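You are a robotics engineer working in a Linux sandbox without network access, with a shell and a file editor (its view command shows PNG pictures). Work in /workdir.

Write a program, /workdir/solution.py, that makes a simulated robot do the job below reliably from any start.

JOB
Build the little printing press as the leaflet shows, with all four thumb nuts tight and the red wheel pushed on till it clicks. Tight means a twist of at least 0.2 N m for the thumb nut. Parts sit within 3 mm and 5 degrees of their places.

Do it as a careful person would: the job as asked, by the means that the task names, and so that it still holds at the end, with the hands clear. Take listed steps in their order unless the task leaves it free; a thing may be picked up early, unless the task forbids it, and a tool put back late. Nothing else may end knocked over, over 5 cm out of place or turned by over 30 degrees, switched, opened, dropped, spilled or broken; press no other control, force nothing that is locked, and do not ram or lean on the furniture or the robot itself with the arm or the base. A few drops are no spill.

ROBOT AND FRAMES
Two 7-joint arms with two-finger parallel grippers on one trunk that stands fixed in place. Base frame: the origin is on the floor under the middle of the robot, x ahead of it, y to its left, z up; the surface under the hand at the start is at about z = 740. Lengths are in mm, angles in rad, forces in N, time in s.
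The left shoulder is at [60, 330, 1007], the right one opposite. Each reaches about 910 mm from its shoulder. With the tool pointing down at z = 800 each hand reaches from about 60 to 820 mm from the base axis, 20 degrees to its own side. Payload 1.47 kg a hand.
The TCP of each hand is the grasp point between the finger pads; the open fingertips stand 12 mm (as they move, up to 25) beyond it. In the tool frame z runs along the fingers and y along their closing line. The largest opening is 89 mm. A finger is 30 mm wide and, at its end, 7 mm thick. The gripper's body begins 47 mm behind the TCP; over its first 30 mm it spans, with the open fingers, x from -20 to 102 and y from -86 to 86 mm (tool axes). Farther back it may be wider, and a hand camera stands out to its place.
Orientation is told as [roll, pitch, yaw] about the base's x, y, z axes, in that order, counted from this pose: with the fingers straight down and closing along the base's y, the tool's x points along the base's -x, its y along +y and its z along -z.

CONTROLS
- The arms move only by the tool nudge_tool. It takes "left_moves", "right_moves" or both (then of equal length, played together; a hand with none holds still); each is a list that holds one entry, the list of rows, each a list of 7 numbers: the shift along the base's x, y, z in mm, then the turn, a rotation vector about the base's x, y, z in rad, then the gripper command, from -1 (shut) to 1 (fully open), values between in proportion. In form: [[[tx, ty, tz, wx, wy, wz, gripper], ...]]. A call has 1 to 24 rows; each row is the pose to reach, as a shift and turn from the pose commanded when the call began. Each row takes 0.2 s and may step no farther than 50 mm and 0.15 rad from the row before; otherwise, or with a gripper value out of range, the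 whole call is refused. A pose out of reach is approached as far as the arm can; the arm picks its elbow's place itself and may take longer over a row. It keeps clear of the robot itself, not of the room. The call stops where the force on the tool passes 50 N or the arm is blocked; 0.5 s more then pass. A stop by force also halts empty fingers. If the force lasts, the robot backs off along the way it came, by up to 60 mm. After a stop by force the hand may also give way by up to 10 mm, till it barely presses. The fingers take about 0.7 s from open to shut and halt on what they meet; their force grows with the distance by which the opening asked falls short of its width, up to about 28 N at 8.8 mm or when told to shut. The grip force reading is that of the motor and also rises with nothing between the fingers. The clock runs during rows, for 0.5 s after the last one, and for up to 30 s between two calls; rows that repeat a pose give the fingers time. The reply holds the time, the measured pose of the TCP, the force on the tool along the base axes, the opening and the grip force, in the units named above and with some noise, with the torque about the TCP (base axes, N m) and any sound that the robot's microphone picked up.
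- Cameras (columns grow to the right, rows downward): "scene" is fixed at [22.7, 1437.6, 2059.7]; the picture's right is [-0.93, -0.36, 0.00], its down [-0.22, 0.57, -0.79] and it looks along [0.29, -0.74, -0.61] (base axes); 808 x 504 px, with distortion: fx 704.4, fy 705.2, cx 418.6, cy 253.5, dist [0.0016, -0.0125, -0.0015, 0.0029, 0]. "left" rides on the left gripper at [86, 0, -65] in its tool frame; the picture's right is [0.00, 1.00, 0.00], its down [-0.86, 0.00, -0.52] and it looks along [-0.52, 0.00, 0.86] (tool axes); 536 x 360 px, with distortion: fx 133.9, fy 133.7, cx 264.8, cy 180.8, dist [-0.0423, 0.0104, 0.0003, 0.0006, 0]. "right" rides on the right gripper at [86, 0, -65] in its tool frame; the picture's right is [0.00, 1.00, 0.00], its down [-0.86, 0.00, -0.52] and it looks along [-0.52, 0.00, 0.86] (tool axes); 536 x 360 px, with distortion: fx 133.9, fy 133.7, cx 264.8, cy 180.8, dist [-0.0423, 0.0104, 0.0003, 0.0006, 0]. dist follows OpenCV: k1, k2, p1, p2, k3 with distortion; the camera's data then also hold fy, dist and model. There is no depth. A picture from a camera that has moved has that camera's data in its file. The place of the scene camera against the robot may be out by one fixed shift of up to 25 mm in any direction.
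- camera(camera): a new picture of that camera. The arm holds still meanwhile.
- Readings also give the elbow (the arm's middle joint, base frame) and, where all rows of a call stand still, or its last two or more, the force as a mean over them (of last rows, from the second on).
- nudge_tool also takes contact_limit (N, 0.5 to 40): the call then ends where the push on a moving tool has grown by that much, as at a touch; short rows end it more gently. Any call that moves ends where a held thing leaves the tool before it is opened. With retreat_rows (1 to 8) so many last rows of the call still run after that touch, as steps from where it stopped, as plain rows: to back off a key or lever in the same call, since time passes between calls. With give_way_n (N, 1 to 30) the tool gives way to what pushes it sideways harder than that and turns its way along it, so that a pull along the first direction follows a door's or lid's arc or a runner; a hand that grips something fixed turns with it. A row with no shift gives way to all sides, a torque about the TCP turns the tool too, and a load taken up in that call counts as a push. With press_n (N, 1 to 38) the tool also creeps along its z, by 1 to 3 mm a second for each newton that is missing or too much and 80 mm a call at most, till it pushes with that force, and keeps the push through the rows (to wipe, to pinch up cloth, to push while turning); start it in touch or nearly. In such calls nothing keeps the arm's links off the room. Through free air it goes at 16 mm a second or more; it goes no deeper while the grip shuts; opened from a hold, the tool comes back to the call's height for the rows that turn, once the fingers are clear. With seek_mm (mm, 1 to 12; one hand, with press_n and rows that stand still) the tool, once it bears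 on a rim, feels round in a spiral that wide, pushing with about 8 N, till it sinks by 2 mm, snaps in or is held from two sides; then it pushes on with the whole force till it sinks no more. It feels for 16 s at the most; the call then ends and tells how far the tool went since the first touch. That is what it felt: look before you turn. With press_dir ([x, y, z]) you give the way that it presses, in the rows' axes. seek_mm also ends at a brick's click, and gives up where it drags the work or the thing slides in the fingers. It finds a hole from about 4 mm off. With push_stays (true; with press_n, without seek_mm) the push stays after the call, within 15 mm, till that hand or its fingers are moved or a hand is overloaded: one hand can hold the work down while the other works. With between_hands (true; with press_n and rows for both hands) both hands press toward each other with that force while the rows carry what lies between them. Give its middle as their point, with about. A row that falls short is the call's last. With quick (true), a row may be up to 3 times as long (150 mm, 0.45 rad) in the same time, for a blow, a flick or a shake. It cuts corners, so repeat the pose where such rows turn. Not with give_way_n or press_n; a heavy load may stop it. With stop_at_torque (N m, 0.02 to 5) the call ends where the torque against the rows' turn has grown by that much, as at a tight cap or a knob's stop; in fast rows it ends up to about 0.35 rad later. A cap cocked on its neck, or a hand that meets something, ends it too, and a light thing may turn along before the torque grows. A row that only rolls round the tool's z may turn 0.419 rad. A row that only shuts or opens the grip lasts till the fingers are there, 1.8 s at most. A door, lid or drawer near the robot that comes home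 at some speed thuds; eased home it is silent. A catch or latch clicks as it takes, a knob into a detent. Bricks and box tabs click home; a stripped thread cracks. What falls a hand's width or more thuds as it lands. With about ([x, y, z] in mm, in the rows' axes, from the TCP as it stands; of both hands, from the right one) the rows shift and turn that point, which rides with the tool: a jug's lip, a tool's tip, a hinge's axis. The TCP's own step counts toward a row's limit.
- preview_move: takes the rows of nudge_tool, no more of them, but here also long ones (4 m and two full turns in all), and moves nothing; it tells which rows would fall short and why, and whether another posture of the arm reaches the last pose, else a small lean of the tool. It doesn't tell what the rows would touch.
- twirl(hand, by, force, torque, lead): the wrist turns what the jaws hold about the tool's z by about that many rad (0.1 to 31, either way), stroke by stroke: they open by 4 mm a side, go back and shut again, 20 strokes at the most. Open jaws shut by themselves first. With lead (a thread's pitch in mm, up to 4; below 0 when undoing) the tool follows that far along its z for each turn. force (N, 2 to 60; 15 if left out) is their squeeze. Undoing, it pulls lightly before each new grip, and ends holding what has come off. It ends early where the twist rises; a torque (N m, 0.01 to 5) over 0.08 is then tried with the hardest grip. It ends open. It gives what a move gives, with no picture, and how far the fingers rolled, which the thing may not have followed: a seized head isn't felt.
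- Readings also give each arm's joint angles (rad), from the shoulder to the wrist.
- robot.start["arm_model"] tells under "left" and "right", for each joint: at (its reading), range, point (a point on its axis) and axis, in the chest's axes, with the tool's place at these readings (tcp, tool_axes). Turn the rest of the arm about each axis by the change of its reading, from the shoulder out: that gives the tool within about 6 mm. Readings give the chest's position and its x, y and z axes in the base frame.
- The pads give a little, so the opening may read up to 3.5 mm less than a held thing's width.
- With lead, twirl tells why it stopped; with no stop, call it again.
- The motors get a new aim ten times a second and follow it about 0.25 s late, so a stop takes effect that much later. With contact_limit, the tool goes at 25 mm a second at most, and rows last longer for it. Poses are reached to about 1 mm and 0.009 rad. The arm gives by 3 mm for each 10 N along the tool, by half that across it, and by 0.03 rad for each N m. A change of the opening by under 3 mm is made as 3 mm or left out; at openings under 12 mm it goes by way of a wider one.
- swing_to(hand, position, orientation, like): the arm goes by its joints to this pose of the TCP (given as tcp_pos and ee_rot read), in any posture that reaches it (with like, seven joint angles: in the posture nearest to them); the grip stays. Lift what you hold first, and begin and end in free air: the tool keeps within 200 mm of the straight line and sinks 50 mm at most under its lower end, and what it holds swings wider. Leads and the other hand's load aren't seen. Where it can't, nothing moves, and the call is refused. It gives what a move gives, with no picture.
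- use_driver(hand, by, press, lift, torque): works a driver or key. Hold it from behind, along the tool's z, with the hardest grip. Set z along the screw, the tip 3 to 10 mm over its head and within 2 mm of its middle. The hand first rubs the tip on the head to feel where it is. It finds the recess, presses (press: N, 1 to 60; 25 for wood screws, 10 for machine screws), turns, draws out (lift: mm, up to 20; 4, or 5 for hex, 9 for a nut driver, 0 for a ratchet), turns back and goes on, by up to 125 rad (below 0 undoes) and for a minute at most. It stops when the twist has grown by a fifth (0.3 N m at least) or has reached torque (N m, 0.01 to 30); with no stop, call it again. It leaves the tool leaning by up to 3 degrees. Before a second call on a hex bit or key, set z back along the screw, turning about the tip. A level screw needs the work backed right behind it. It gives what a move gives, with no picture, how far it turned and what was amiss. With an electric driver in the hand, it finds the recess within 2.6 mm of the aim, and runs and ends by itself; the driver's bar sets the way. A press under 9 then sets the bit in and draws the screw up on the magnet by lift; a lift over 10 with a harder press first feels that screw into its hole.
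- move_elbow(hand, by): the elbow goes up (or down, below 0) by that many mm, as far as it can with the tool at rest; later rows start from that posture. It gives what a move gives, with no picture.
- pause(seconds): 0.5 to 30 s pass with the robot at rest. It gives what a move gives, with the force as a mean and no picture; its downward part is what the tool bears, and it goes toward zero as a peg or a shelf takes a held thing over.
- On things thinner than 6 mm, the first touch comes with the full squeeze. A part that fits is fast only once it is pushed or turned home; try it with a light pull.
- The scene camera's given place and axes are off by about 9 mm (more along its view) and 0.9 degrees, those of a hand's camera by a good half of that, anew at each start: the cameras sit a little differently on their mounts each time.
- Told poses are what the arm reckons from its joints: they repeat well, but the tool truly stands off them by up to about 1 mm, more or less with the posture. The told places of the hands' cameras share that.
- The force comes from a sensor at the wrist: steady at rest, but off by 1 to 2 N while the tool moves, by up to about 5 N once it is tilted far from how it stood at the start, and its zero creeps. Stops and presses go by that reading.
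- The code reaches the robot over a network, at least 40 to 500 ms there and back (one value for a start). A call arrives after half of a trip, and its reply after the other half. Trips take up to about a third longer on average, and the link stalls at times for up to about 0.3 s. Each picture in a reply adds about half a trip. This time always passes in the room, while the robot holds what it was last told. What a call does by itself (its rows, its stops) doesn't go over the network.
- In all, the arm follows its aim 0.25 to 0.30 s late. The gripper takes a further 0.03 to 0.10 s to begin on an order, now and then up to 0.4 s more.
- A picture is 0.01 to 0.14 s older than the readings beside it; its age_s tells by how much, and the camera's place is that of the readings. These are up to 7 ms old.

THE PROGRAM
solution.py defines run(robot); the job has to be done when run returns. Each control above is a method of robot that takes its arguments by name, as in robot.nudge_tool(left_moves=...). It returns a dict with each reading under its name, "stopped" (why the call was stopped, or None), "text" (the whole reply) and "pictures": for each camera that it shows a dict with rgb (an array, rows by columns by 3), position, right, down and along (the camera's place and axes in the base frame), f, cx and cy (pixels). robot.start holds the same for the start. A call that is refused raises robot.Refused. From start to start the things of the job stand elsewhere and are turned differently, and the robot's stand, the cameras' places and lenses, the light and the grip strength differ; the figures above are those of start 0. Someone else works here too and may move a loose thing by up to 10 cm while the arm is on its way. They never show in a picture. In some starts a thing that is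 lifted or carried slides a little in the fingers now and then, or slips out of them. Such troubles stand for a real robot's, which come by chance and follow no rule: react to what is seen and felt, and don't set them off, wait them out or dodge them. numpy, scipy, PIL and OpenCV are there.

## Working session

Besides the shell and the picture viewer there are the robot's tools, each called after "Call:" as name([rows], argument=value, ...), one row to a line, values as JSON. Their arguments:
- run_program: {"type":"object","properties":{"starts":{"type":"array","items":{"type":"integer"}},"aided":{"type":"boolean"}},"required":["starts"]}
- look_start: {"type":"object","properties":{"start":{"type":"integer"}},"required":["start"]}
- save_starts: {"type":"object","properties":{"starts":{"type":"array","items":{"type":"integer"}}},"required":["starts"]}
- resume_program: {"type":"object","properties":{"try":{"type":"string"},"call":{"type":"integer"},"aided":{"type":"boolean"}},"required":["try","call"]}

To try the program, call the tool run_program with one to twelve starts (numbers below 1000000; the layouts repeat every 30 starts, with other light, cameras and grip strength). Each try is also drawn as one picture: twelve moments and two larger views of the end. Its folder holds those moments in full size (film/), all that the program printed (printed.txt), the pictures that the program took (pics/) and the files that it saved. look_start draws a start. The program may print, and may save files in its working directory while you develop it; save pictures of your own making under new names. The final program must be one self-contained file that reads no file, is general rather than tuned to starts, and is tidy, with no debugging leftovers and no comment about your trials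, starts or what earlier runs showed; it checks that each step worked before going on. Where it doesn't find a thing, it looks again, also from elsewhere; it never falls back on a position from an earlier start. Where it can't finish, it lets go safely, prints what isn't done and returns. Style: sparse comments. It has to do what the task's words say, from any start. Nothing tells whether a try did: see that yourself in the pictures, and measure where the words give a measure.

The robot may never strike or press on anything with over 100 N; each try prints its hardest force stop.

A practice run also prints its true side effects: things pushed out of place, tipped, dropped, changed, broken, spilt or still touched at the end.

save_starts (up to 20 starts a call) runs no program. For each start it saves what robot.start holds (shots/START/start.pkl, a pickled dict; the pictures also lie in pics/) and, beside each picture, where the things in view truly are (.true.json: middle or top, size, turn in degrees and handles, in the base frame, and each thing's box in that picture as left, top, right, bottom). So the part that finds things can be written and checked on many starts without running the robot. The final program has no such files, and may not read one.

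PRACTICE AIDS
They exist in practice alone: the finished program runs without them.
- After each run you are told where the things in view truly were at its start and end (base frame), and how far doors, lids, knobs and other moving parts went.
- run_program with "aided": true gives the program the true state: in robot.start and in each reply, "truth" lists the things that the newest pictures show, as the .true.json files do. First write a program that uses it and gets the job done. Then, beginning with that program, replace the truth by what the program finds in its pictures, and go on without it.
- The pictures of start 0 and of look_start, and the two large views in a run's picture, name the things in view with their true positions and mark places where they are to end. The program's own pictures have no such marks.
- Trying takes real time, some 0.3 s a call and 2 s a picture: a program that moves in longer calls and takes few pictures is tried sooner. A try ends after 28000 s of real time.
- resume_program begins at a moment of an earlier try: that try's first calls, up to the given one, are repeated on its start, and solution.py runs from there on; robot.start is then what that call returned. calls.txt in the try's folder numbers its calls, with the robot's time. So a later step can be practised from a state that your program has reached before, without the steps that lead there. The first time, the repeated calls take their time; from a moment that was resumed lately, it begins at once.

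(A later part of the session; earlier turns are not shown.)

Call:
run_program(starts=[80,83,84,86,87,89,71,79], aided=true)

```text
start 80: the program ran to its end; ended at 1508 s after 546 calls; force stops 0; side effects: none; picture: runs/031_start80/film.png
truly, at the start (base frame, mm): bronze bearing middle [531.0, -24.0, 750.0], turned 171.0 degrees; white bearing middle [594.0, -368.0, 753.0], turned -91.0 degrees; black bridge middle [687.0, -560.0, 753.0], turned 103.0 degrees; bronze bearing middle [467.0, -221.0, 750.0], turned -16.0 degrees; white bearing middle [516.0, -169.0, 753.0], turned 87.0 degrees; black bridge middle [364.0, -340.0, 753.0], turned 117.0 degrees; drive roller middle [681.0, 105.0, 766.0], turned -92.0 degrees; dark top roller middle [697.0, 180.0, 768.0], turned -92.0 degrees; orange guide roller middle [699.0, 247.0, 757.0], turned -92.0 degrees; orange guide roller middle [701.0, 297.0, 757.0], turned -92.0 degrees; brown press bed middle [735.0, -350.0, 767.0], turned -84.0 degrees; thumb nut middle [431.0, -6.0, 747.0], turned -131.0 degrees; thumb nut middle [539.0, 107.0, 747.0], turned -92.0 degrees; thumb nut middle [526.0, -67.0, 747.0], turned -7.0 degrees; thumb nut middle [480.0, -10.0, 747.0], turned -174.0 degrees; red hand wheel middle [817.0, 52.0, 798.0], turned -102.0 degrees
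truly, at the end (base frame, mm): bronze bearing middle [590.0, -100.0, 801.0], turned 90.0 degrees; white bearing middle [710.0, -100.0, 853.0], turned 90.0 degrees; black bridge middle [710.0, -99.0, 881.0], turned 90.0 degrees; white bearing middle [590.0, -100.0, 853.0], turned 90.0 degrees; black bridge middle [590.0, -99.0, 881.0], turned 90.0 degrees; drive roller middle [637.0, -100.0, 804.0], turned -90.0 degrees; dark top roller middle [651.0, -100.0, 848.0], turned -90.0 degrees; orange guide roller middle [651.0, -20.0, 813.0], turned 90.0 degrees; orange guide roller middle [650.0, -180.0, 813.0], turned 90.0 degrees; brown press bed middle [651.0, -99.0, 833.0], turned -90.0 degrees; thumb nut middle [590.0, -58.0, 883.0], turned 54.0 degrees; thumb nut middle [710.0, -58.0, 883.0], turned 127.0 degrees; thumb nut middle [590.0, -142.0, 883.0], turned -162.0 degrees; thumb nut middle [710.0, -142.0, 883.0], turned 9.0 degrees; red hand wheel middle [561.0, -100.0, 804.0], turned -90.0 degrees

start 83: the program ran to its end; ended at 1793 s after 629 calls; force stops 0; side effects: none; picture: runs/031_start83/film.png
truly, at the start (base frame, mm): bronze bearing middle [499.0, -341.0, 750.0], turned -32.0 degrees; white bearing middle [520.0, -206.0, 753.0], turned 120.0 degrees; black bridge middle [433.0, -80.0, 753.0], turned -161.0 degrees; bronze bearing middle [646.0, -508.0, 750.0], turned -102.0 degrees; white bearing middle [471.0, -233.0, 753.0], turned 94.0 degrees; black bridge middle [459.0, -503.0, 753.0], turned 22.0 degrees; drive roller middle [597.0, 196.0, 766.0], turned -113.0 degrees; dark top roller middle [639.0, 260.0, 768.0], turned -113.0 degrees; orange guide roller middle [666.0, 321.0, 757.0], turned -113.0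 degrees; orange guide roller middle [685.0, 367.0, 757.0], turned -113.0 degrees; brown press bed middle [736.0, -316.0, 767.0], turned -75.0 degrees; thumb nut middle [788.0, 243.0, 747.0], turned -169.0 degrees; thumb nut middle [520.0, 287.0, 747.0], turned 47.0 degrees; thumb nut middle [383.0, 113.0, 747.0], turned -78.0 degrees; thumb nut middle [507.0, 21.0, 747.0], turned -23.0 degrees; red hand wheel middle [817.0, 77.0, 798.0], turned -105.0 degrees
truly, at the end (base frame, mm): white bearing middle [590.0, -50.0, 853.0], turned 90.0 degrees; black bridge middle [590.0, -49.0, 881.0], turned -90.0 degrees; bronze bearing middle [590.0, -50.0, 801.0], turned -90.0 degrees; white bearing middle [710.0, -50.0, 853.0], turned 90.0 degrees; black bridge middle [711.0, -50.0, 881.0], turned -90.0 degrees; drive roller middle [637.0, -50.0, 804.0], turned -90.0 degrees; dark top roller middle [651.0, -49.0, 848.0], turned -90.0 degrees; orange guide roller middle [649.0, -130.0, 813.0], turned 90.0 degrees; orange guide roller middle [651.0, 30.0, 813.0], turned -90.0 degrees; brown press bed middle [649.0, -50.0, 833.0], turned -90.0 degrees; thumb nut middle [590.0, -8.0, 883.0], turned 97.0 degrees; thumb nut middle [710.0, -8.0, 883.0], turned -101.0 degrees; thumb nut middle [710.0, -92.0, 883.0], turned 20.0 degrees; thumb nut middle [590.0, -92.0, 883.0], turned 50.0 degrees; red hand wheel middle [561.0, -50.0, 804.0], turned -90.0 degrees; roller rest middle [645.0, 274.0, 748.0], turned -113.0 degrees

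start 84: the program ran to its end; ended at 2023 s after 958 calls; force stops 0; side effects: none; picture: runs/031_start84/film.png
truly, at the start (base frame, mm): bronze bearing middle [469.0, -369.0, 750.0], turned 168.0 degrees; white bearing middle [639.0, -523.0, 753.0], turned 46.0 degrees; black bridge middle [546.0, -258.0, 753.0], turned 116.0 degrees; bronze bearing middle [463.0, -80.0, 750.0], turned 86.0 degrees; white bearing middle [581.0, -374.0, 753.0], turned 8.0 degrees; black bridge middle [484.0, -461.0, 753.0], turned 145.0 degrees; drive roller middle [650.0, 77.0, 766.0], turned -74.0 degrees; dark top roller middle [643.0, 153.0, 768.0], turned -74.0 degrees; orange guide roller middle [625.0, 217.0, 757.0], turned -74.0 degrees; orange guide roller middle [611.0, 265.0, 757.0], turned -74.0 degrees; brown press bed middle [794.0, -246.0, 761.0], turned -87.0 degrees; thumb nut middle [355.0, -12.0, 747.0], turned -135.0 degrees; thumb nut middle [533.0, -6.0, 747.0], turned 65.0 degrees; thumb nut middle [495.0, -136.0, 747.0], turned -32.0 degrees; thumb nut middle [368.0, 230.0, 747.0], turned 50.0 degrees; red hand wheel middle [787.0, 63.0, 798.0], turned -91.0 degrees
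truly, at the end (base frame, mm): bronze bearing middle [590.0, -150.0, 801.0], turned 90.0 degrees; white bearing middle [639.0, -523.0, 753.0], turned 46.0 degrees; black bridge middle [546.0, -258.0, 753.0], turned 116.0 degrees; bronze bearing middle [710.0, -150.0, 801.0], turned 90.0 degrees; white bearing middle [581.0, -374.0, 753.0], turned 8.0 degrees; black bridge middle [484.0, -461.0, 753.0], turned 145.0 degrees; drive roller middle [636.0, -150.0, 804.0], turned -90.0 degrees; dark top roller middle [643.0, 153.0, 768.0], turned -74.0 degrees; orange guide roller middle [650.0, -230.0, 813.0], turned -90.0 degrees; orange guide roller middle [651.0, -70.0, 813.0], turned 90.0 degrees; brown press bed middle [808.0, -241.0, 761.0], turned -82.0 degrees; thumb nut middle [355.0, -12.0, 747.0], turned -135.0 degrees; thumb nut middle [533.0, -6.0, 747.0], turned 65.0 degrees; thumb nut middle [495.0, -136.0, 747.0], turned -32.0 degrees; thumb nut middle [368.0, 230.0, 747.0], turned 50.0 degrees; red hand wheel middle [787.0, 63.0, 798.0], turned -91.0 degrees
Not finished: no bed can be taken.
Not done: bed 1, top roller 1, white bearing 1, white bearing 2, bridge 1, bridge 2, thumb nut 1, thumb nut 2, thumb nut 3, thumb nut 4, wheel 1

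start 86: the program ran to its end; ended at 1880 s after 635 calls; force stops 0; side effects: none; picture: runs/031_start86/film.png
truly, at the start (base frame, mm): bronze bearing middle [441.0, -367.0, 750.0], turned 156.0 degrees; white bearing middle [528.0, -127.0, 753.0], turned -142.0 degrees; black bridge middle [348.0, -357.0, 753.0], turned 37.0 degrees; white bearing middle [426.0, -270.0, 753.0], turned 69.0 degrees; black bridge middle [622.0, -642.0, 753.0], turned -72.0 degrees; drive roller middle [554.0, 66.0, 766.0], turned -108.0 degrees; dark top roller middle [591.0, 133.0, 768.0], turned -108.0 degrees; orange guide roller middle [611.0, 197.0, 757.0], turned -108.0 degrees; orange guide roller middle [627.0, 245.0, 757.0], turned -108.0 degrees; brown press bed middle [767.0, -406.0, 767.0], turned 114.0 degrees; thumb nut middle [558.0, -341.0, 747.0], turned 45.0 degrees; thumb nut middle [407.0, -167.0, 747.0], turned 108.0 degrees; thumb nut middle [538.0, -64.0, 747.0], turned 90.0 degrees; thumb nut middle [414.0, 189.0, 747.0], turned 74.0 degrees; red hand wheel middle [762.0, 43.0, 798.0], turned -111.0 degrees; roller rest middle [595.0, 148.0, 748.0], turned -108.0 degrees
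truly, at the end (base frame, mm): bronze bearing middle [590.0, -150.0, 801.0], turned 90.0 degrees; white bearing middle [590.0, -150.0, 853.0], turned 90.0 degrees; black bridge middle [590.0, -151.0, 881.0], turned -90.0 degrees; black bridge middle [710.0, -150.0, 881.0], turned -90.0 degrees; drive roller middle [637.0, -150.0, 804.0], turned -90.0 degrees; dark top roller middle [651.0, -149.0, 848.0], turned 90.0 degrees; orange guide roller middle [650.0, -70.0, 813.0], turned 90.0 degrees; orange guide roller middle [650.0, -230.0, 813.0], turned -90.0 degrees; brown press bed middle [650.0, -151.0, 833.0], turned 90.0 degrees; thumb nut middle [710.0, -192.0, 883.0], turned 146.0 degrees; thumb nut middle [710.0, -108.0, 883.0], turned -72.0 degrees; thumb nut middle [590.0, -192.0, 883.0], turned 13.0 degrees; thumb nut middle [590.0, -108.0, 883.0], turned -137.0 degrees; red hand wheel middle [561.0, -150.0, 804.0], turned -90.0 degrees

start 87: the program ran to its end; ended at 1726 s after 573 calls; force stops 0; side effects: none; picture: runs/031_start87/film.png
truly, at the start (base frame, mm): bronze bearing middle [535.0, -93.0, 750.0], turned 49.0 degrees; white bearing middle [460.0, -436.0, 753.0], turned 123.0 degrees; black bridge middle [459.0, -15.0, 753.0], turned -150.0 degrees; bronze bearing middle [622.0, -288.0, 750.0], turned 117.0 degrees; white bearing middle [725.0, -286.0, 753.0], turned 133.0 degrees; black bridge middle [444.0, -277.0, 753.0], turned 11.0 degrees; drive roller middle [616.0, 148.0, 766.0], turned -116.0 degrees; dark top roller middle [662.0, 210.0, 768.0], turned -116.0 degrees; orange guide roller middle [691.0, 270.0, 757.0], turned -116.0 degrees; orange guide roller middle [713.0, 315.0, 757.0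], turned -116.0 degrees; brown press bed middle [729.0, -450.0, 767.0], turned -46.0 degrees; thumb nut middle [469.0, -114.0, 747.0], turned -43.0 degrees; thumb nut middle [412.0, -133.0, 747.0], turned -112.0 degrees; thumb nut middle [554.0, 53.0, 747.0], turned 0.0 degrees; thumb nut middle [541.0, 257.0, 747.0], turned 105.0 degrees; red hand wheel middle [765.0, 11.0, 798.0], turned -79.0 degrees
truly, at the end (base frame, mm): bronze bearing middle [590.0, -100.0, 801.0], turned -90.0 degrees; black bridge middle [710.0, -99.0, 881.0], turned -90.0 degrees; white bearing middle [590.0, -100.0, 853.0], turned -90.0 degrees; black bridge middle [590.0, -99.0, 881.0], turned 91.0 degrees; drive roller middle [637.0, -100.0, 804.0], turned -90.0 degrees; dark top roller middle [651.0, -100.0, 848.0], turned -90.0 degrees; orange guide roller middle [649.0, -180.0, 813.0], turned 90.0 degrees; orange guide roller middle [651.0, -20.0, 813.0], turned 90.0 degrees; brown press bed middle [651.0, -101.0, 833.0], turned 90.0 degrees; thumb nut middle [710.0, -58.0, 883.0], turned 17.0 degrees; thumb nut middle [590.0, -142.0, 883.0], turned 16.0 degrees; thumb nut middle [710.0, -142.0, 883.0], turned 114.0 degrees; thumb nut middle [590.0, -58.0, 883.0], turned -58.0 degrees; red hand wheel middle [561.0, -100.0, 804.0], turned -90.0 degrees; bed rest middle [680.0, -404.0, 748.0], turned -63.0 degrees

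start 89: the program ran to its end; ended at 1576 s after 583 calls; force stops 0; side effects: none; picture: runs/031_start89/film.png
truly, at the start (base frame, mm): bronze bearing middle [475.0, -298.0, 750.0], turned 9.0 degrees; white bearing middle [552.0, -422.0, 753.0], turned 135.0 degrees; black bridge middle [507.0, -85.0, 753.0], turned -50.0 degrees; bronze bearing middle [614.0, -229.0, 750.0], turned -28.0 degrees; white bearing middle [408.0, -86.0, 753.0], turned -100.0 degrees; black bridge middle [574.0, -523.0, 753.0], turned 156.0 degrees; drive roller middle [633.0, 148.0, 766.0], turned -87.0 degrees; dark top roller middle [643.0, 223.0, 768.0], turned -87.0 degrees; orange guide roller middle [640.0, 290.0, 757.0], turned -87.0 degrees; orange guide roller middle [637.0, 340.0, 757.0], turned -87.0 degrees; brown press bed middle [774.0, -212.0, 761.0], turned -104.0 degrees; thumb nut middle [448.0, 369.0, 747.0], turned -42.0 degrees; thumb nut middle [473.0, 17.0, 747.0], turned 4.0 degrees; thumb nut middle [653.0, 473.0, 747.0], turned 102.0 degrees; thumb nut middle [536.0, 8.0, 747.0], turned 54.0 degrees; red hand wheel middle [804.0, 188.0, 798.0], turned -72.0 degrees
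truly, at the end (base frame, mm): white bearing middle [710.0, -50.0, 853.0], turned 90.0 degrees; black bridge middle [590.0, -50.0, 881.0], turned -90.0 degrees; bronze bearing middle [590.0, -50.0, 801.0], turned -90.0 degrees; white bearing middle [590.0, -50.0, 853.0], turned -90.0 degrees; black bridge middle [710.0, -50.0, 881.0], turned -90.0 degrees; drive roller middle [637.0, -50.0, 804.0], turned -90.0 degrees; dark top roller middle [651.0, -50.0, 848.0], turned 90.0 degrees; orange guide roller middle [649.0, -130.0, 813.0], turned -90.0 degrees; orange guide roller middle [651.0, 30.0, 813.0], turned 90.0 degrees; brown press bed middle [650.0, -51.0, 833.0], turned -90.0 degrees; thumb nut middle [590.0, -92.0, 883.0], turned 123.0 degrees; thumb nut middle [710.0, -8.0, 883.0], turned 120.0 degrees; thumb nut middle [590.0, -8.0, 883.0], turned -76.0 degrees; thumb nut middle [710.0, -92.0, 883.0], turned 126.0 degrees; red hand wheel middle [561.0, -50.0, 804.0], turned -90.0 degrees

start 71: the program ran to its end; ended at 3031 s after 1218 calls; force stops 0; side effects: none; picture: runs/031_start71/film.png
truly, at the start (base frame, mm): bronze bearing middle [433.0, -80.0, 750.0], turned -5.0 degrees; white bearing middle [724.0, -572.0, 753.0], turned 16.0 degrees; black bridge middle [430.0, -256.0, 753.0], turned -46.0 degrees; bronze bearing middle [517.0, -506.0, 750.0], turned -110.0 degrees; white bearing middle [613.0, -534.0, 753.0], turned 44.0 degrees; black bridge middle [502.0, -391.0, 753.0], turned 56.0 degrees; drive roller middle [672.0, 83.0, 766.0], turned -88.0 degrees; dark top roller middle [683.0, 158.0, 768.0], turned -88.0 degrees; orange guide roller middle [681.0, 225.0, 757.0], turned -88.0 degrees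; orange guide roller middle [679.0, 275.0, 757.0], turned -88.0 degrees; brown press bed middle [678.0, -359.0, 767.0], turned -116.0 degrees; thumb nut middle [783.0, -81.0, 747.0], turned -140.0 degrees; thumb nut middle [542.0, 286.0, 747.0], turned 132.0 degrees; thumb nut middle [504.0, 45.0, 747.0], turned -54.0 degrees; thumb nut middle [415.0, 118.0, 747.0], turned 22.0 degrees; red hand wheel middle [817.0, 92.0, 798.0], turned -114.0 degrees
truly, at the end (base frame, mm): bronze bearing middle [590.0, -100.0, 801.0], turned 90.0 degrees; white bearing middle [590.0, -100.0, 853.0], turned 90.0 degrees; black bridge middle [710.0, -100.0, 881.0], turned -90.0 degrees; bronze bearing middle [710.0, -100.0, 801.0], turned 90.0 degrees; white bearing middle [710.0, -100.0, 853.0], turned 90.0 degrees; black bridge middle [590.0, -100.0, 881.0], turned 90.0 degrees; drive roller middle [636.0, -100.0, 804.0], turned -90.0 degrees; dark top roller middle [651.0, -100.0, 848.0], turned 90.0 degrees; orange guide roller middle [649.0, -20.0, 813.0], turned 90.0 degrees; orange guide roller middle [650.0, -180.0, 813.0], turned -90.0 degrees; brown press bed middle [651.0, -99.0, 833.0], turned 90.0 degrees; thumb nut middle [809.0, 28.0, 747.0], turned -124.0 degrees; thumb nut middle [590.0, -58.0, 883.0], turned -51.0 degrees; thumb nut middle [710.0, -58.0, 883.0], turned -77.0 degrees; thumb nut middle [710.0, -142.0, 883.0], turned 133.0 degrees; red hand wheel middle [817.0, 92.0, 798.0], turned -114.0 degrees
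Not finished: no thumb nut can be taken.
Not done: thumb nut 4, wheel 1

start 79: the program ran to its end; ended at 1794 s after 694 calls; force stops 0; side effects: none; picture: runs/031_start79/film.png
truly, at the start (base frame, mm): bronze bearing middle [533.0, -229.0, 750.0], turned 31.0 degrees; white bearing middle [583.0, -161.0, 753.0], turned 17.0 degrees; black bridge middle [530.0, -65.0, 753.0], turned 81.0 degrees; bronze bearing middle [632.0, -233.0, 750.0], turned 59.0 degrees; white bearing middle [550.0, -488.0, 753.0], turned -8.0 degrees; black bridge middle [510.0, -378.0, 753.0], turned 56.0 degrees; drive roller middle [629.0, 169.0, 766.0], turned -94.0 degrees; dark top roller middle [649.0, 242.0, 768.0], turned -94.0 degrees; orange guide roller middle [654.0, 309.0, 757.0], turned -94.0 degrees; orange guide roller middle [658.0, 359.0, 757.0], turned -94.0 degrees; brown press bed middle [785.0, -346.0, 767.0], turned -88.0 degrees; thumb nut middle [495.0, 262.0, 747.0], turned 34.0 degrees; thumb nut middle [565.0, 42.0, 747.0], turned -21.0 degrees; thumb nut middle [777.0, 316.0, 747.0], turned 127.0 degrees; thumb nut middle [544.0, 289.0, 747.0], turned -20.0 degrees; red hand wheel middle [812.0, 54.0, 798.0], turned -87.0 degrees
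truly, at the end (base frame, mm): bronze bearing middle [640.0, -50.0, 801.0], turned 90.0 degrees; white bearing middle [640.0, -50.0, 853.0], turned -90.0 degrees; black bridge middle [761.0, -49.0, 881.0], turned -90.0 degrees; black bridge middle [640.0, -49.0, 881.0], turned 90.0 degrees; drive roller middle [687.0, -50.0, 804.0], turned -90.0 degrees; dark top roller middle [701.0, -50.0, 848.0], turned 90.0 degrees; orange guide roller middle [699.0, -130.0, 813.0], turned -90.0 degrees; orange guide roller middle [700.0, 30.0, 813.0], turned -90.0 degrees; brown press bed middle [701.0, -50.0, 833.0], turned -90.0 degrees; thumb nut middle [760.0, -92.0, 883.0], turned -31.0 degrees; thumb nut middle [640.0, -92.0, 883.0], turned 92.0 degrees; thumb nut middle [760.0, -8.0, 883.0], turned 175.0 degrees; thumb nut middle [640.0, -8.0, 883.0], turned 170.0 degrees; red hand wheel middle [611.0, -50.0, 804.0], turned -90.0 degrees
```

```bash
cd /workdir/dev; grep -v " ok " o0.txt | cut -c1-150; python summ.py 031 | cut -c1-170 | awk '/^==/{n=0} n++<16'
```

```text
      !! there is no free way | push wheel
== 031_start71 1218   3030 end; cpu 218
  27 : make_room thumb nut@[783. -82. 748.]
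  27 : rake thumb nut@[783. -82. 748.]
  42 : examine 0.12 [ 3.8  6.8 -0.   0.   0.   2.7] truth-est [ 0.8  0.7 -0.5]
  50 : examine 0.54 [ 2.   6.5  0.  -0.  -0.  -0.3] truth-est [ 1.3  0.7 -0.6]
  58 : examine 0.36 [ 2.1  7.1 -0.  -0.  -0.  -2.1] truth-est [ 0.   0.7 -0.5]
  62 : load 0.66 [-0.   0.7 -0.6 -0.1  0.2  0.1] truth-est [ 0.8  2.  -0.6]
  68 : !! Trouble the thumb nut is not where it was
  68 : put_back right
  82 : near [806.  25.] ['wheel@[817.  92. 797.] lie0 truth-est [ 0.7 -0.3  0.8]', 'thumb nut@[808.  28. 747.] lie0 truth-est [ 0.6  0.5 -0.3]'] missing []
  82 : make_room thumb nut@[808.  28. 747.]
  82 : drag thumb nut@[808.  28. 747.]
  82 : drag plan None None
  112 mount bronze bearing 1: .. nudge_tool stop= stopped in row 8 (right hand): the held thing left the tool; the commanded pose is now the measured one heard= thud  [('
  112 mount bronze bearing 1: !! Trouble the bronze bearing slipped
  121 mount bronze bearing 1: near [439. -81.] ['bronze bearing@[427.  -1. 749.] lie90 truth-est [ 0.   0.5 -0.2]'] missing []
== 031_start79  694   1793 end; cpu 53
  57 mount bronze bearing 1: load 0.61 [-0.4  0.3  0.1 -0.  -0.2  0. ] truth-est [-0.1 -1.9  0.5]
  137 centre_bed: bed [  0.    0.5   0.   -0.1  -0.1 180. ] truth-est [-0.5 -2.1  0. ]
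  148 mount top roller 0: load 0.31 [-0.4  0.9 -0.3  0.   0.2 -0. ] truth-est [-0.1 -1.1  0.4]
  599 mount thumb nut 3: load 0.71 [-1.6  0.5 -0.5  0.  -0.1  0. ] truth-est [-0.4 -1.9  0. ]
  651 mount wheel 0: examine 0.06 [-0.3 -1.  -0.1 -0.  -0.   1.4] truth-est [ 0.5 -0.4  0.8]
  670 mount wheel 0: gauge [ 3.   0.4 -0.3] 0.42 2.6 truth-est [ 2.2 -2.5  0.1]
  689 push_home wheel: snap
  693 centre_bed: bed [  0.   -0.    0.   -0.1  -0.1 180. ] truth-est [ 0.5 -1.6  0. ]
  tighten calls [160, 67, 41, 41]
== 031_start80  546   1508 end; cpu 57
  145 centre_bed: bed [  0.    1.4   0.   -0.1  -0.1 180. ] truth-est [ 0.8 -0.9 -0. ]
  519 mount wheel 0: gauge [ 1.2  0.4 -0.8] 0.7 2.9 truth-est [ 2.6 -0.4  0. ]
  541 push_home wheel: snap
  545 centre_bed: bed [  0.    1.    0.   -0.1  -0.1 180. ] truth-est [ 0.8 -0.4 -0. ]
  tighten calls [41, 42, 39, 40]
== 031_start83  629   1793 end; cpu 59
  122 mount guide roller 1: gauge [ 1.  -1.2 -3.4] 0.83 2.7 truth-est [-0.3 -0.5  0.1]
  145 mount bed 0: gauge [-0.5  2.4 -1.3] 0.53 2.7 truth-est [0.6 2.5 0. ]
  148 centre_bed: gauge [-0.4  3.  -0.3] 0.54 2.7 truth-est [0.6 2.5 0. ]
  161 centre_bed: bed [ -0.1   0.1   0.    0.3  -0.1 180. ] truth-est [-0.3 -0.6  0. ]
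  296 mount thumb nut 0: !! Trouble the thumb nut slipped
  308 mount thumb nut 0: near [383. 113.] ['thumb nut@[389. 107. 751.] lie44 truth-est [-0.4  1.6 -2.3]'] missing []
  319 mount thumb nut 0: !! Trouble the thumb nut slipped
  328 mount thumb nut 0: near [506.  22.] ['thumb nut@[511.  19. 750.] lie44 truth-est [-0.7  0.3 -2. ]'] missing []
  400 mount thumb nut 1: examine 0.59 [  1.4   4.4   0.   15.6  -5.8 -18. ] truth-est [-0.3  1.2 -2.3]
  400 mount thumb nut 1: !! Trouble the thumb nut lies otherwise
  410 mount thumb nut 1: load 0.29 [-0.8 -0.  -0.2 -0.   0.2  0. ] truth-est [-0.1  1.1 -0.6]
  538 mount thumb nut 3: load 0.3 [-1.   0.1 -0.3  0.   0.1 -0. ] truth-est [-0.1  0.6 -0.4]
  624 push_home wheel: snap
  628 centre_bed: bed [ -0.1   0.2   0.    0.3  -0.1 180. ] truth-est [-0.3 -0.7  0. ]
  tighten calls [46, 49, 40, 42]
== 031_start84  958   2023 end; cpu 181
  27 : search
  141 : near [ 639. -523.] ['white bearing@[ 639. -523.  753.] lie0 truth-est [-0.3 -0.2  0.3]'] missing []
  237 mount bed 0: make_room bed@[ 794. -246.  759.]
  237 mount bed 0: rake bed@[ 794. -246.  759.]
  237 mount bed 0: drag bed@[ 794. -246.  759.]
  237 mount bed 0: drag plan <right bed@[ 794. -246.  759.] w0 gap10 d0 [ 0.  0. 45.]->[ 0.  0. 45.]> [28.28 28.28  0.  ]
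  252 mount bed 0: near [ 794. -246.] ['bed@[ 794. -246.  759.] lie5 truth-est [-0.3  0.3  1.7]'] missing []
  252 mount bed 0: make_room bed@[ 794. -246.  759.]
  252 mount bed 0: rake bed@[ 794. -246.  759.]
  252 mount bed 0: drag bed@[ 794. -246.  759.]
  252 mount bed 0: drag plan <right bed@[ 794. -246.  759.] w0 gap10 d0 [   7.   -7. -135.]->[   7.   -7. -135.]> [28.28 28.28  0.  ]
  263 mount bed 0: near [ 794. -246.] ['bed@[ 794. -246.  759.] lie5 truth-est [-0.2  0.2  1.7]'] missing []
  263 mount bed 0: make_room bed@[ 794. -246.  759.]
  263 mount bed 0: rake bed@[ 794. -246.  759.]
  263 mount bed 0: drag bed@[ 794. -246.  759.]
== 031_start86  635   1880 end; cpu 65
  122 mount guide roller 1: .. nudge_tool stop= stopped in row 4 (left hand): the held thing left the tool; the commanded pose is now the measured one heard= None  [('lef
  122 mount guide roller 1: !! Trouble the guide roller slipped
  131 mount guide roller 1: near [627. 244.] ['top roller@[591. 134. 767.] lie0 truth-est [-0.1 -0.6  0.6]', 'guide roller@[612. 228. 757.] lie0 truth-est [-0.1 -2.7  3.9
  143 mount guide roller 1: load 0.54 [ 0.  -0.3 -0.1  0.  -0.   0.1] truth-est [-1.2  1.1  2.2]
  168 mount guide roller 1: load 0.54 [-0.8  0.2 -0.4  0.  -0.8  0.2] truth-est [-1.4  1.4  2.1]
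  180 mount guide roller 1: 5 stops
  218 centre_bed: bed [-0.2  0.2  0.   0.  -0.   0. ] truth-est [-0.7 -0.   0.1]
  401 mount thumb nut 1: !! Trouble the thumb nut slipped
  408 mount thumb nut 1: near [ 558. -342.] ['thumb nut@[ 557. -341.  747.] lie0 truth-est [ 0.6  0.4 -0.2]'] missing []
  608 mount wheel 0: gauge [ 0.8  0.3 -0.8] 0.75 3.0 truth-est [ 2.8  0.1 -0. ]
  628 push_home wheel: snap
  634 centre_bed: bed [-0.2 -1.2  0.   0.  -0.   0. ] truth-est [0.3 0.3 0.1]
  tighten calls [38, 54, 43, 37]
== 031_start87  573   1726 end; cpu 53
  111 mount guide roller 0: gauge [ 1.8 -0.3 -3.2] 0.79 2.7 truth-est [ 0.9 -0.3 -0. ]
  156 centre_bed: bed [  0.   -0.5   0.    0.1  -0.1 180. ] truth-est [-0.2 -0.8  0. ]
  564 push_home wheel: snap
  572 centre_bed: bed [  0.   -0.6   0.    0.1  -0.1 180. ] truth-est [ 0.8 -0.7  0. ]
  tighten calls [51, 52, 43, 38]
== 031_start89  583   1576 end; cpu 51
  147 centre_bed: bed [  0.   -0.2   0.    0.1   0.  180. ] truth-est [-0.4 -0.7  0. ]
  217 mount white bearing 1: !! Trouble the white bearing is not where it was
  229 mount white bearing 1: near [409. -86.] ['bridge@[508. -84. 753.] lie0 truth-est [-1.2 -0.7  0.3]', 'white bearing@[420.  10. 753.] lie0 truth-est [-0.1  0.   0.1]'
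  578 push_home wheel: snap
  582 centre_bed: bed [  0.   -0.8   0.    0.1   0.  180. ] truth-est [-0.4 -0.2  0. ]
  tighten calls [50, 44, 39, 40]
```

```bash
cd /workdir; grep -n -E "mount bed|drag|make_room|rake|shift|!!|near \[" runs/031_start84/log.txt | cut -c1-190 | head -50; echo; grep -n -E "drag|make_room|rake|shift|!!|set_down" runs/031_start71/log.txt | cut -c1-190 | head -50
```

```text
13: 135    292   search_near [ 639. -523.]
14: 141    317     near [ 639. -523.] ['white bearing@[ 639. -523.  753.] lie0 truth-est [-0.3 -0.2  0.3]'] missing []
16: 141    317 shift
76: 237    543 mount bed 0
77: 237    543   shift
78: 237    543   make_room bed@[ 794. -246.  759.]
79: 237    543   rake bed@[ 794. -246.  759.]
80: 237    543   drag bed@[ 794. -246.  759.]
81: 237    543     drag plan <right bed@[ 794. -246.  759.] w0 gap10 d0 [ 0.  0. 45.]->[ 0.  0. 45.]> [28.28 28.28  0.  ]
84: 243    568     search_near [ 794. -246.]
86: 252    587       near [ 794. -246.] ['bed@[ 794. -246.  759.] lie5 truth-est [-0.3  0.3  1.7]'] missing []
87: 252    587   shift
88: 252    587   make_room bed@[ 794. -246.  759.]
89: 252    587   rake bed@[ 794. -246.  759.]
90: 252    587   drag bed@[ 794. -246.  759.]
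91: 252    587     drag plan <right bed@[ 794. -246.  759.] w0 gap10 d0 [   7.   -7. -135.]->[   7.   -7. -135.]> [28.28 28.28  0.  ]
94: 256    600     search_near [ 794. -246.]
95: 263    614       near [ 794. -246.] ['bed@[ 794. -246.  759.] lie5 truth-est [-0.2  0.2  1.7]'] missing []
96: 263    614   shift
97: 263    614   make_room bed@[ 794. -246.  759.]
98: 263    614   rake bed@[ 794. -246.  759.]
99: 263    614   drag bed@[ 794. -246.  759.]
100: 263    614     drag plan <right bed@[ 794. -246.  759.] w0 gap10 d0 [   0.   -0. -135.]->[   0.   -0. -135.]> [28.28 28.28  0.  ]
104: 270    633     search_near [ 822. -217.]
105: 278    648       near [ 822. -217.] ['bed@[ 807. -243.  760.] lie5 truth-est [0.8 0.3 1.6]'] missing []
106: 278    648   shift
107: 278    648   make_room bed@[ 807. -243.  760.]
108: 278    648   rake bed@[ 807. -243.  760.]
109: 278    648   drag bed@[ 807. -243.  760.]
110: 278    648     drag plan <right bed@[ 807. -243.  760.] w0 gap10 d0 [  42.  -42. -135.]->[  42.  -42. -135.]> [28.28 28.28  0.  ]
115: 287    671     search_near [ 835. -214.]
116: 296    689       near [ 835. -214.] ['bed@[ 808. -241.  759.] lie4 truth-est [0.1 0.6 1.9]'] missing []
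117: 296    689   shift
118: 296    689   make_room bed@[ 808. -241.  759.]
119: 296    689   rake bed@[ 808. -241.  759.]
120: 296    689   drag bed@[ 808. -241.  759.]
121: 296    689     drag plan None None
123: 296    689   !! Trouble no bed can be taken
124: 296    689 search_near [ 808. -241.]
125: 302    704   near [ 808. -241.] ['bed@[ 808. -241.  759.] lie5 truth-est [0.1 0.1 1.7]'] missing []
126: 302    704 mount bed 0
127: 302    704   shift
128: 302    704   make_room bed@[ 808. -241.  759.]
129: 302    704   rake bed@[ 808. -241.  759.]
130: 302    704   drag bed@[ 808. -241.  759.]
131: 302    704     drag plan None None
133: 302    704   !! Trouble no bed can be taken
134: 302    704 search_near [ 808. -241.]
135: 308    718   near [ 808. -241.] ['bed@[ 808. -240.  760.] lie5 truth-est [0.1 0.1 1.4]'] missing []
136: 308    718 mount bed 0

6:  27     52 shift
7:  27     52 make_room thumb nut@[783. -82. 748.]
8:  27     52 rake thumb nut@[783. -82. 748.]
29:  68    173   !! Trouble the thumb nut is not where it was
31:  68    173   set_down right
36:  82    209 shift
37:  82    209 make_room thumb nut@[808.  28. 747.]
38:  82    209 drag thumb nut@[808.  28. 747.]
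39:  82    209   drag plan None None
59: 112    293     !! Trouble the bronze bearing slipped
65: 121    309   shift
70: 130    336       !! Trouble the bronze bearing slipped
75: 137    352   shift
80: 144    372     set_down left 8.0
270: 559   1630   shift
271: 559   1630   make_room thumb nut@[808.  28. 747.]
272: 559   1630   drag thumb nut@[808.  28. 747.]
273: 559   1630     drag plan None None
275: 559   1630   !! Trouble no thumb nut can be taken
280: 568   1650   shift
281: 568   1650   make_room thumb nut@[809.  27. 748.]
282: 568   1650   drag thumb nut@[809.  27. 748.]
283: 568   1650     drag plan None None
285: 568   1650   !! Trouble no thumb nut can be taken
298: 664   1845   shift
299: 664   1845   make_room thumb nut@[808.  28. 747.]
300: 664   1845   drag thumb nut@[808.  28. 747.]
301: 664   1845     drag plan None None
303: 664   1845   !! Trouble no thumb nut can be taken
307: 670   1861   shift
308: 670   1861   make_room thumb nut@[809.  28. 747.]
309: 670   1861   drag thumb nut@[809.  28. 747.]
310: 670   1861     drag plan None None
312: 670   1861   !! Trouble no thumb nut can be taken
316: 676   1878   shift
317: 676   1878   make_room thumb nut@[809.  27. 747.]
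318: 676   1878   drag thumb nut@[809.  27. 747.]
319: 676   1878     drag plan None None
321: 676   1878   !! Trouble no thumb nut can be taken
334: 771   2071   shift
335: 771   2071   make_room thumb nut@[809.  27. 748.]
336: 771   2071   drag thumb nut@[809.  27. 748.]
337: 771   2071     drag plan None None
339: 771   2071   !! Trouble no thumb nut can be taken
343: 777   2087   shift
344: 777   2087   make_room thumb nut@[809.  27. 748.]
345: 777   2087   drag thumb nut@[809.  27. 748.]
346: 777   2087     drag plan None None
348: 777   2087   !! Trouble no thumb nut can be taken
352: 783   2103   shift
```

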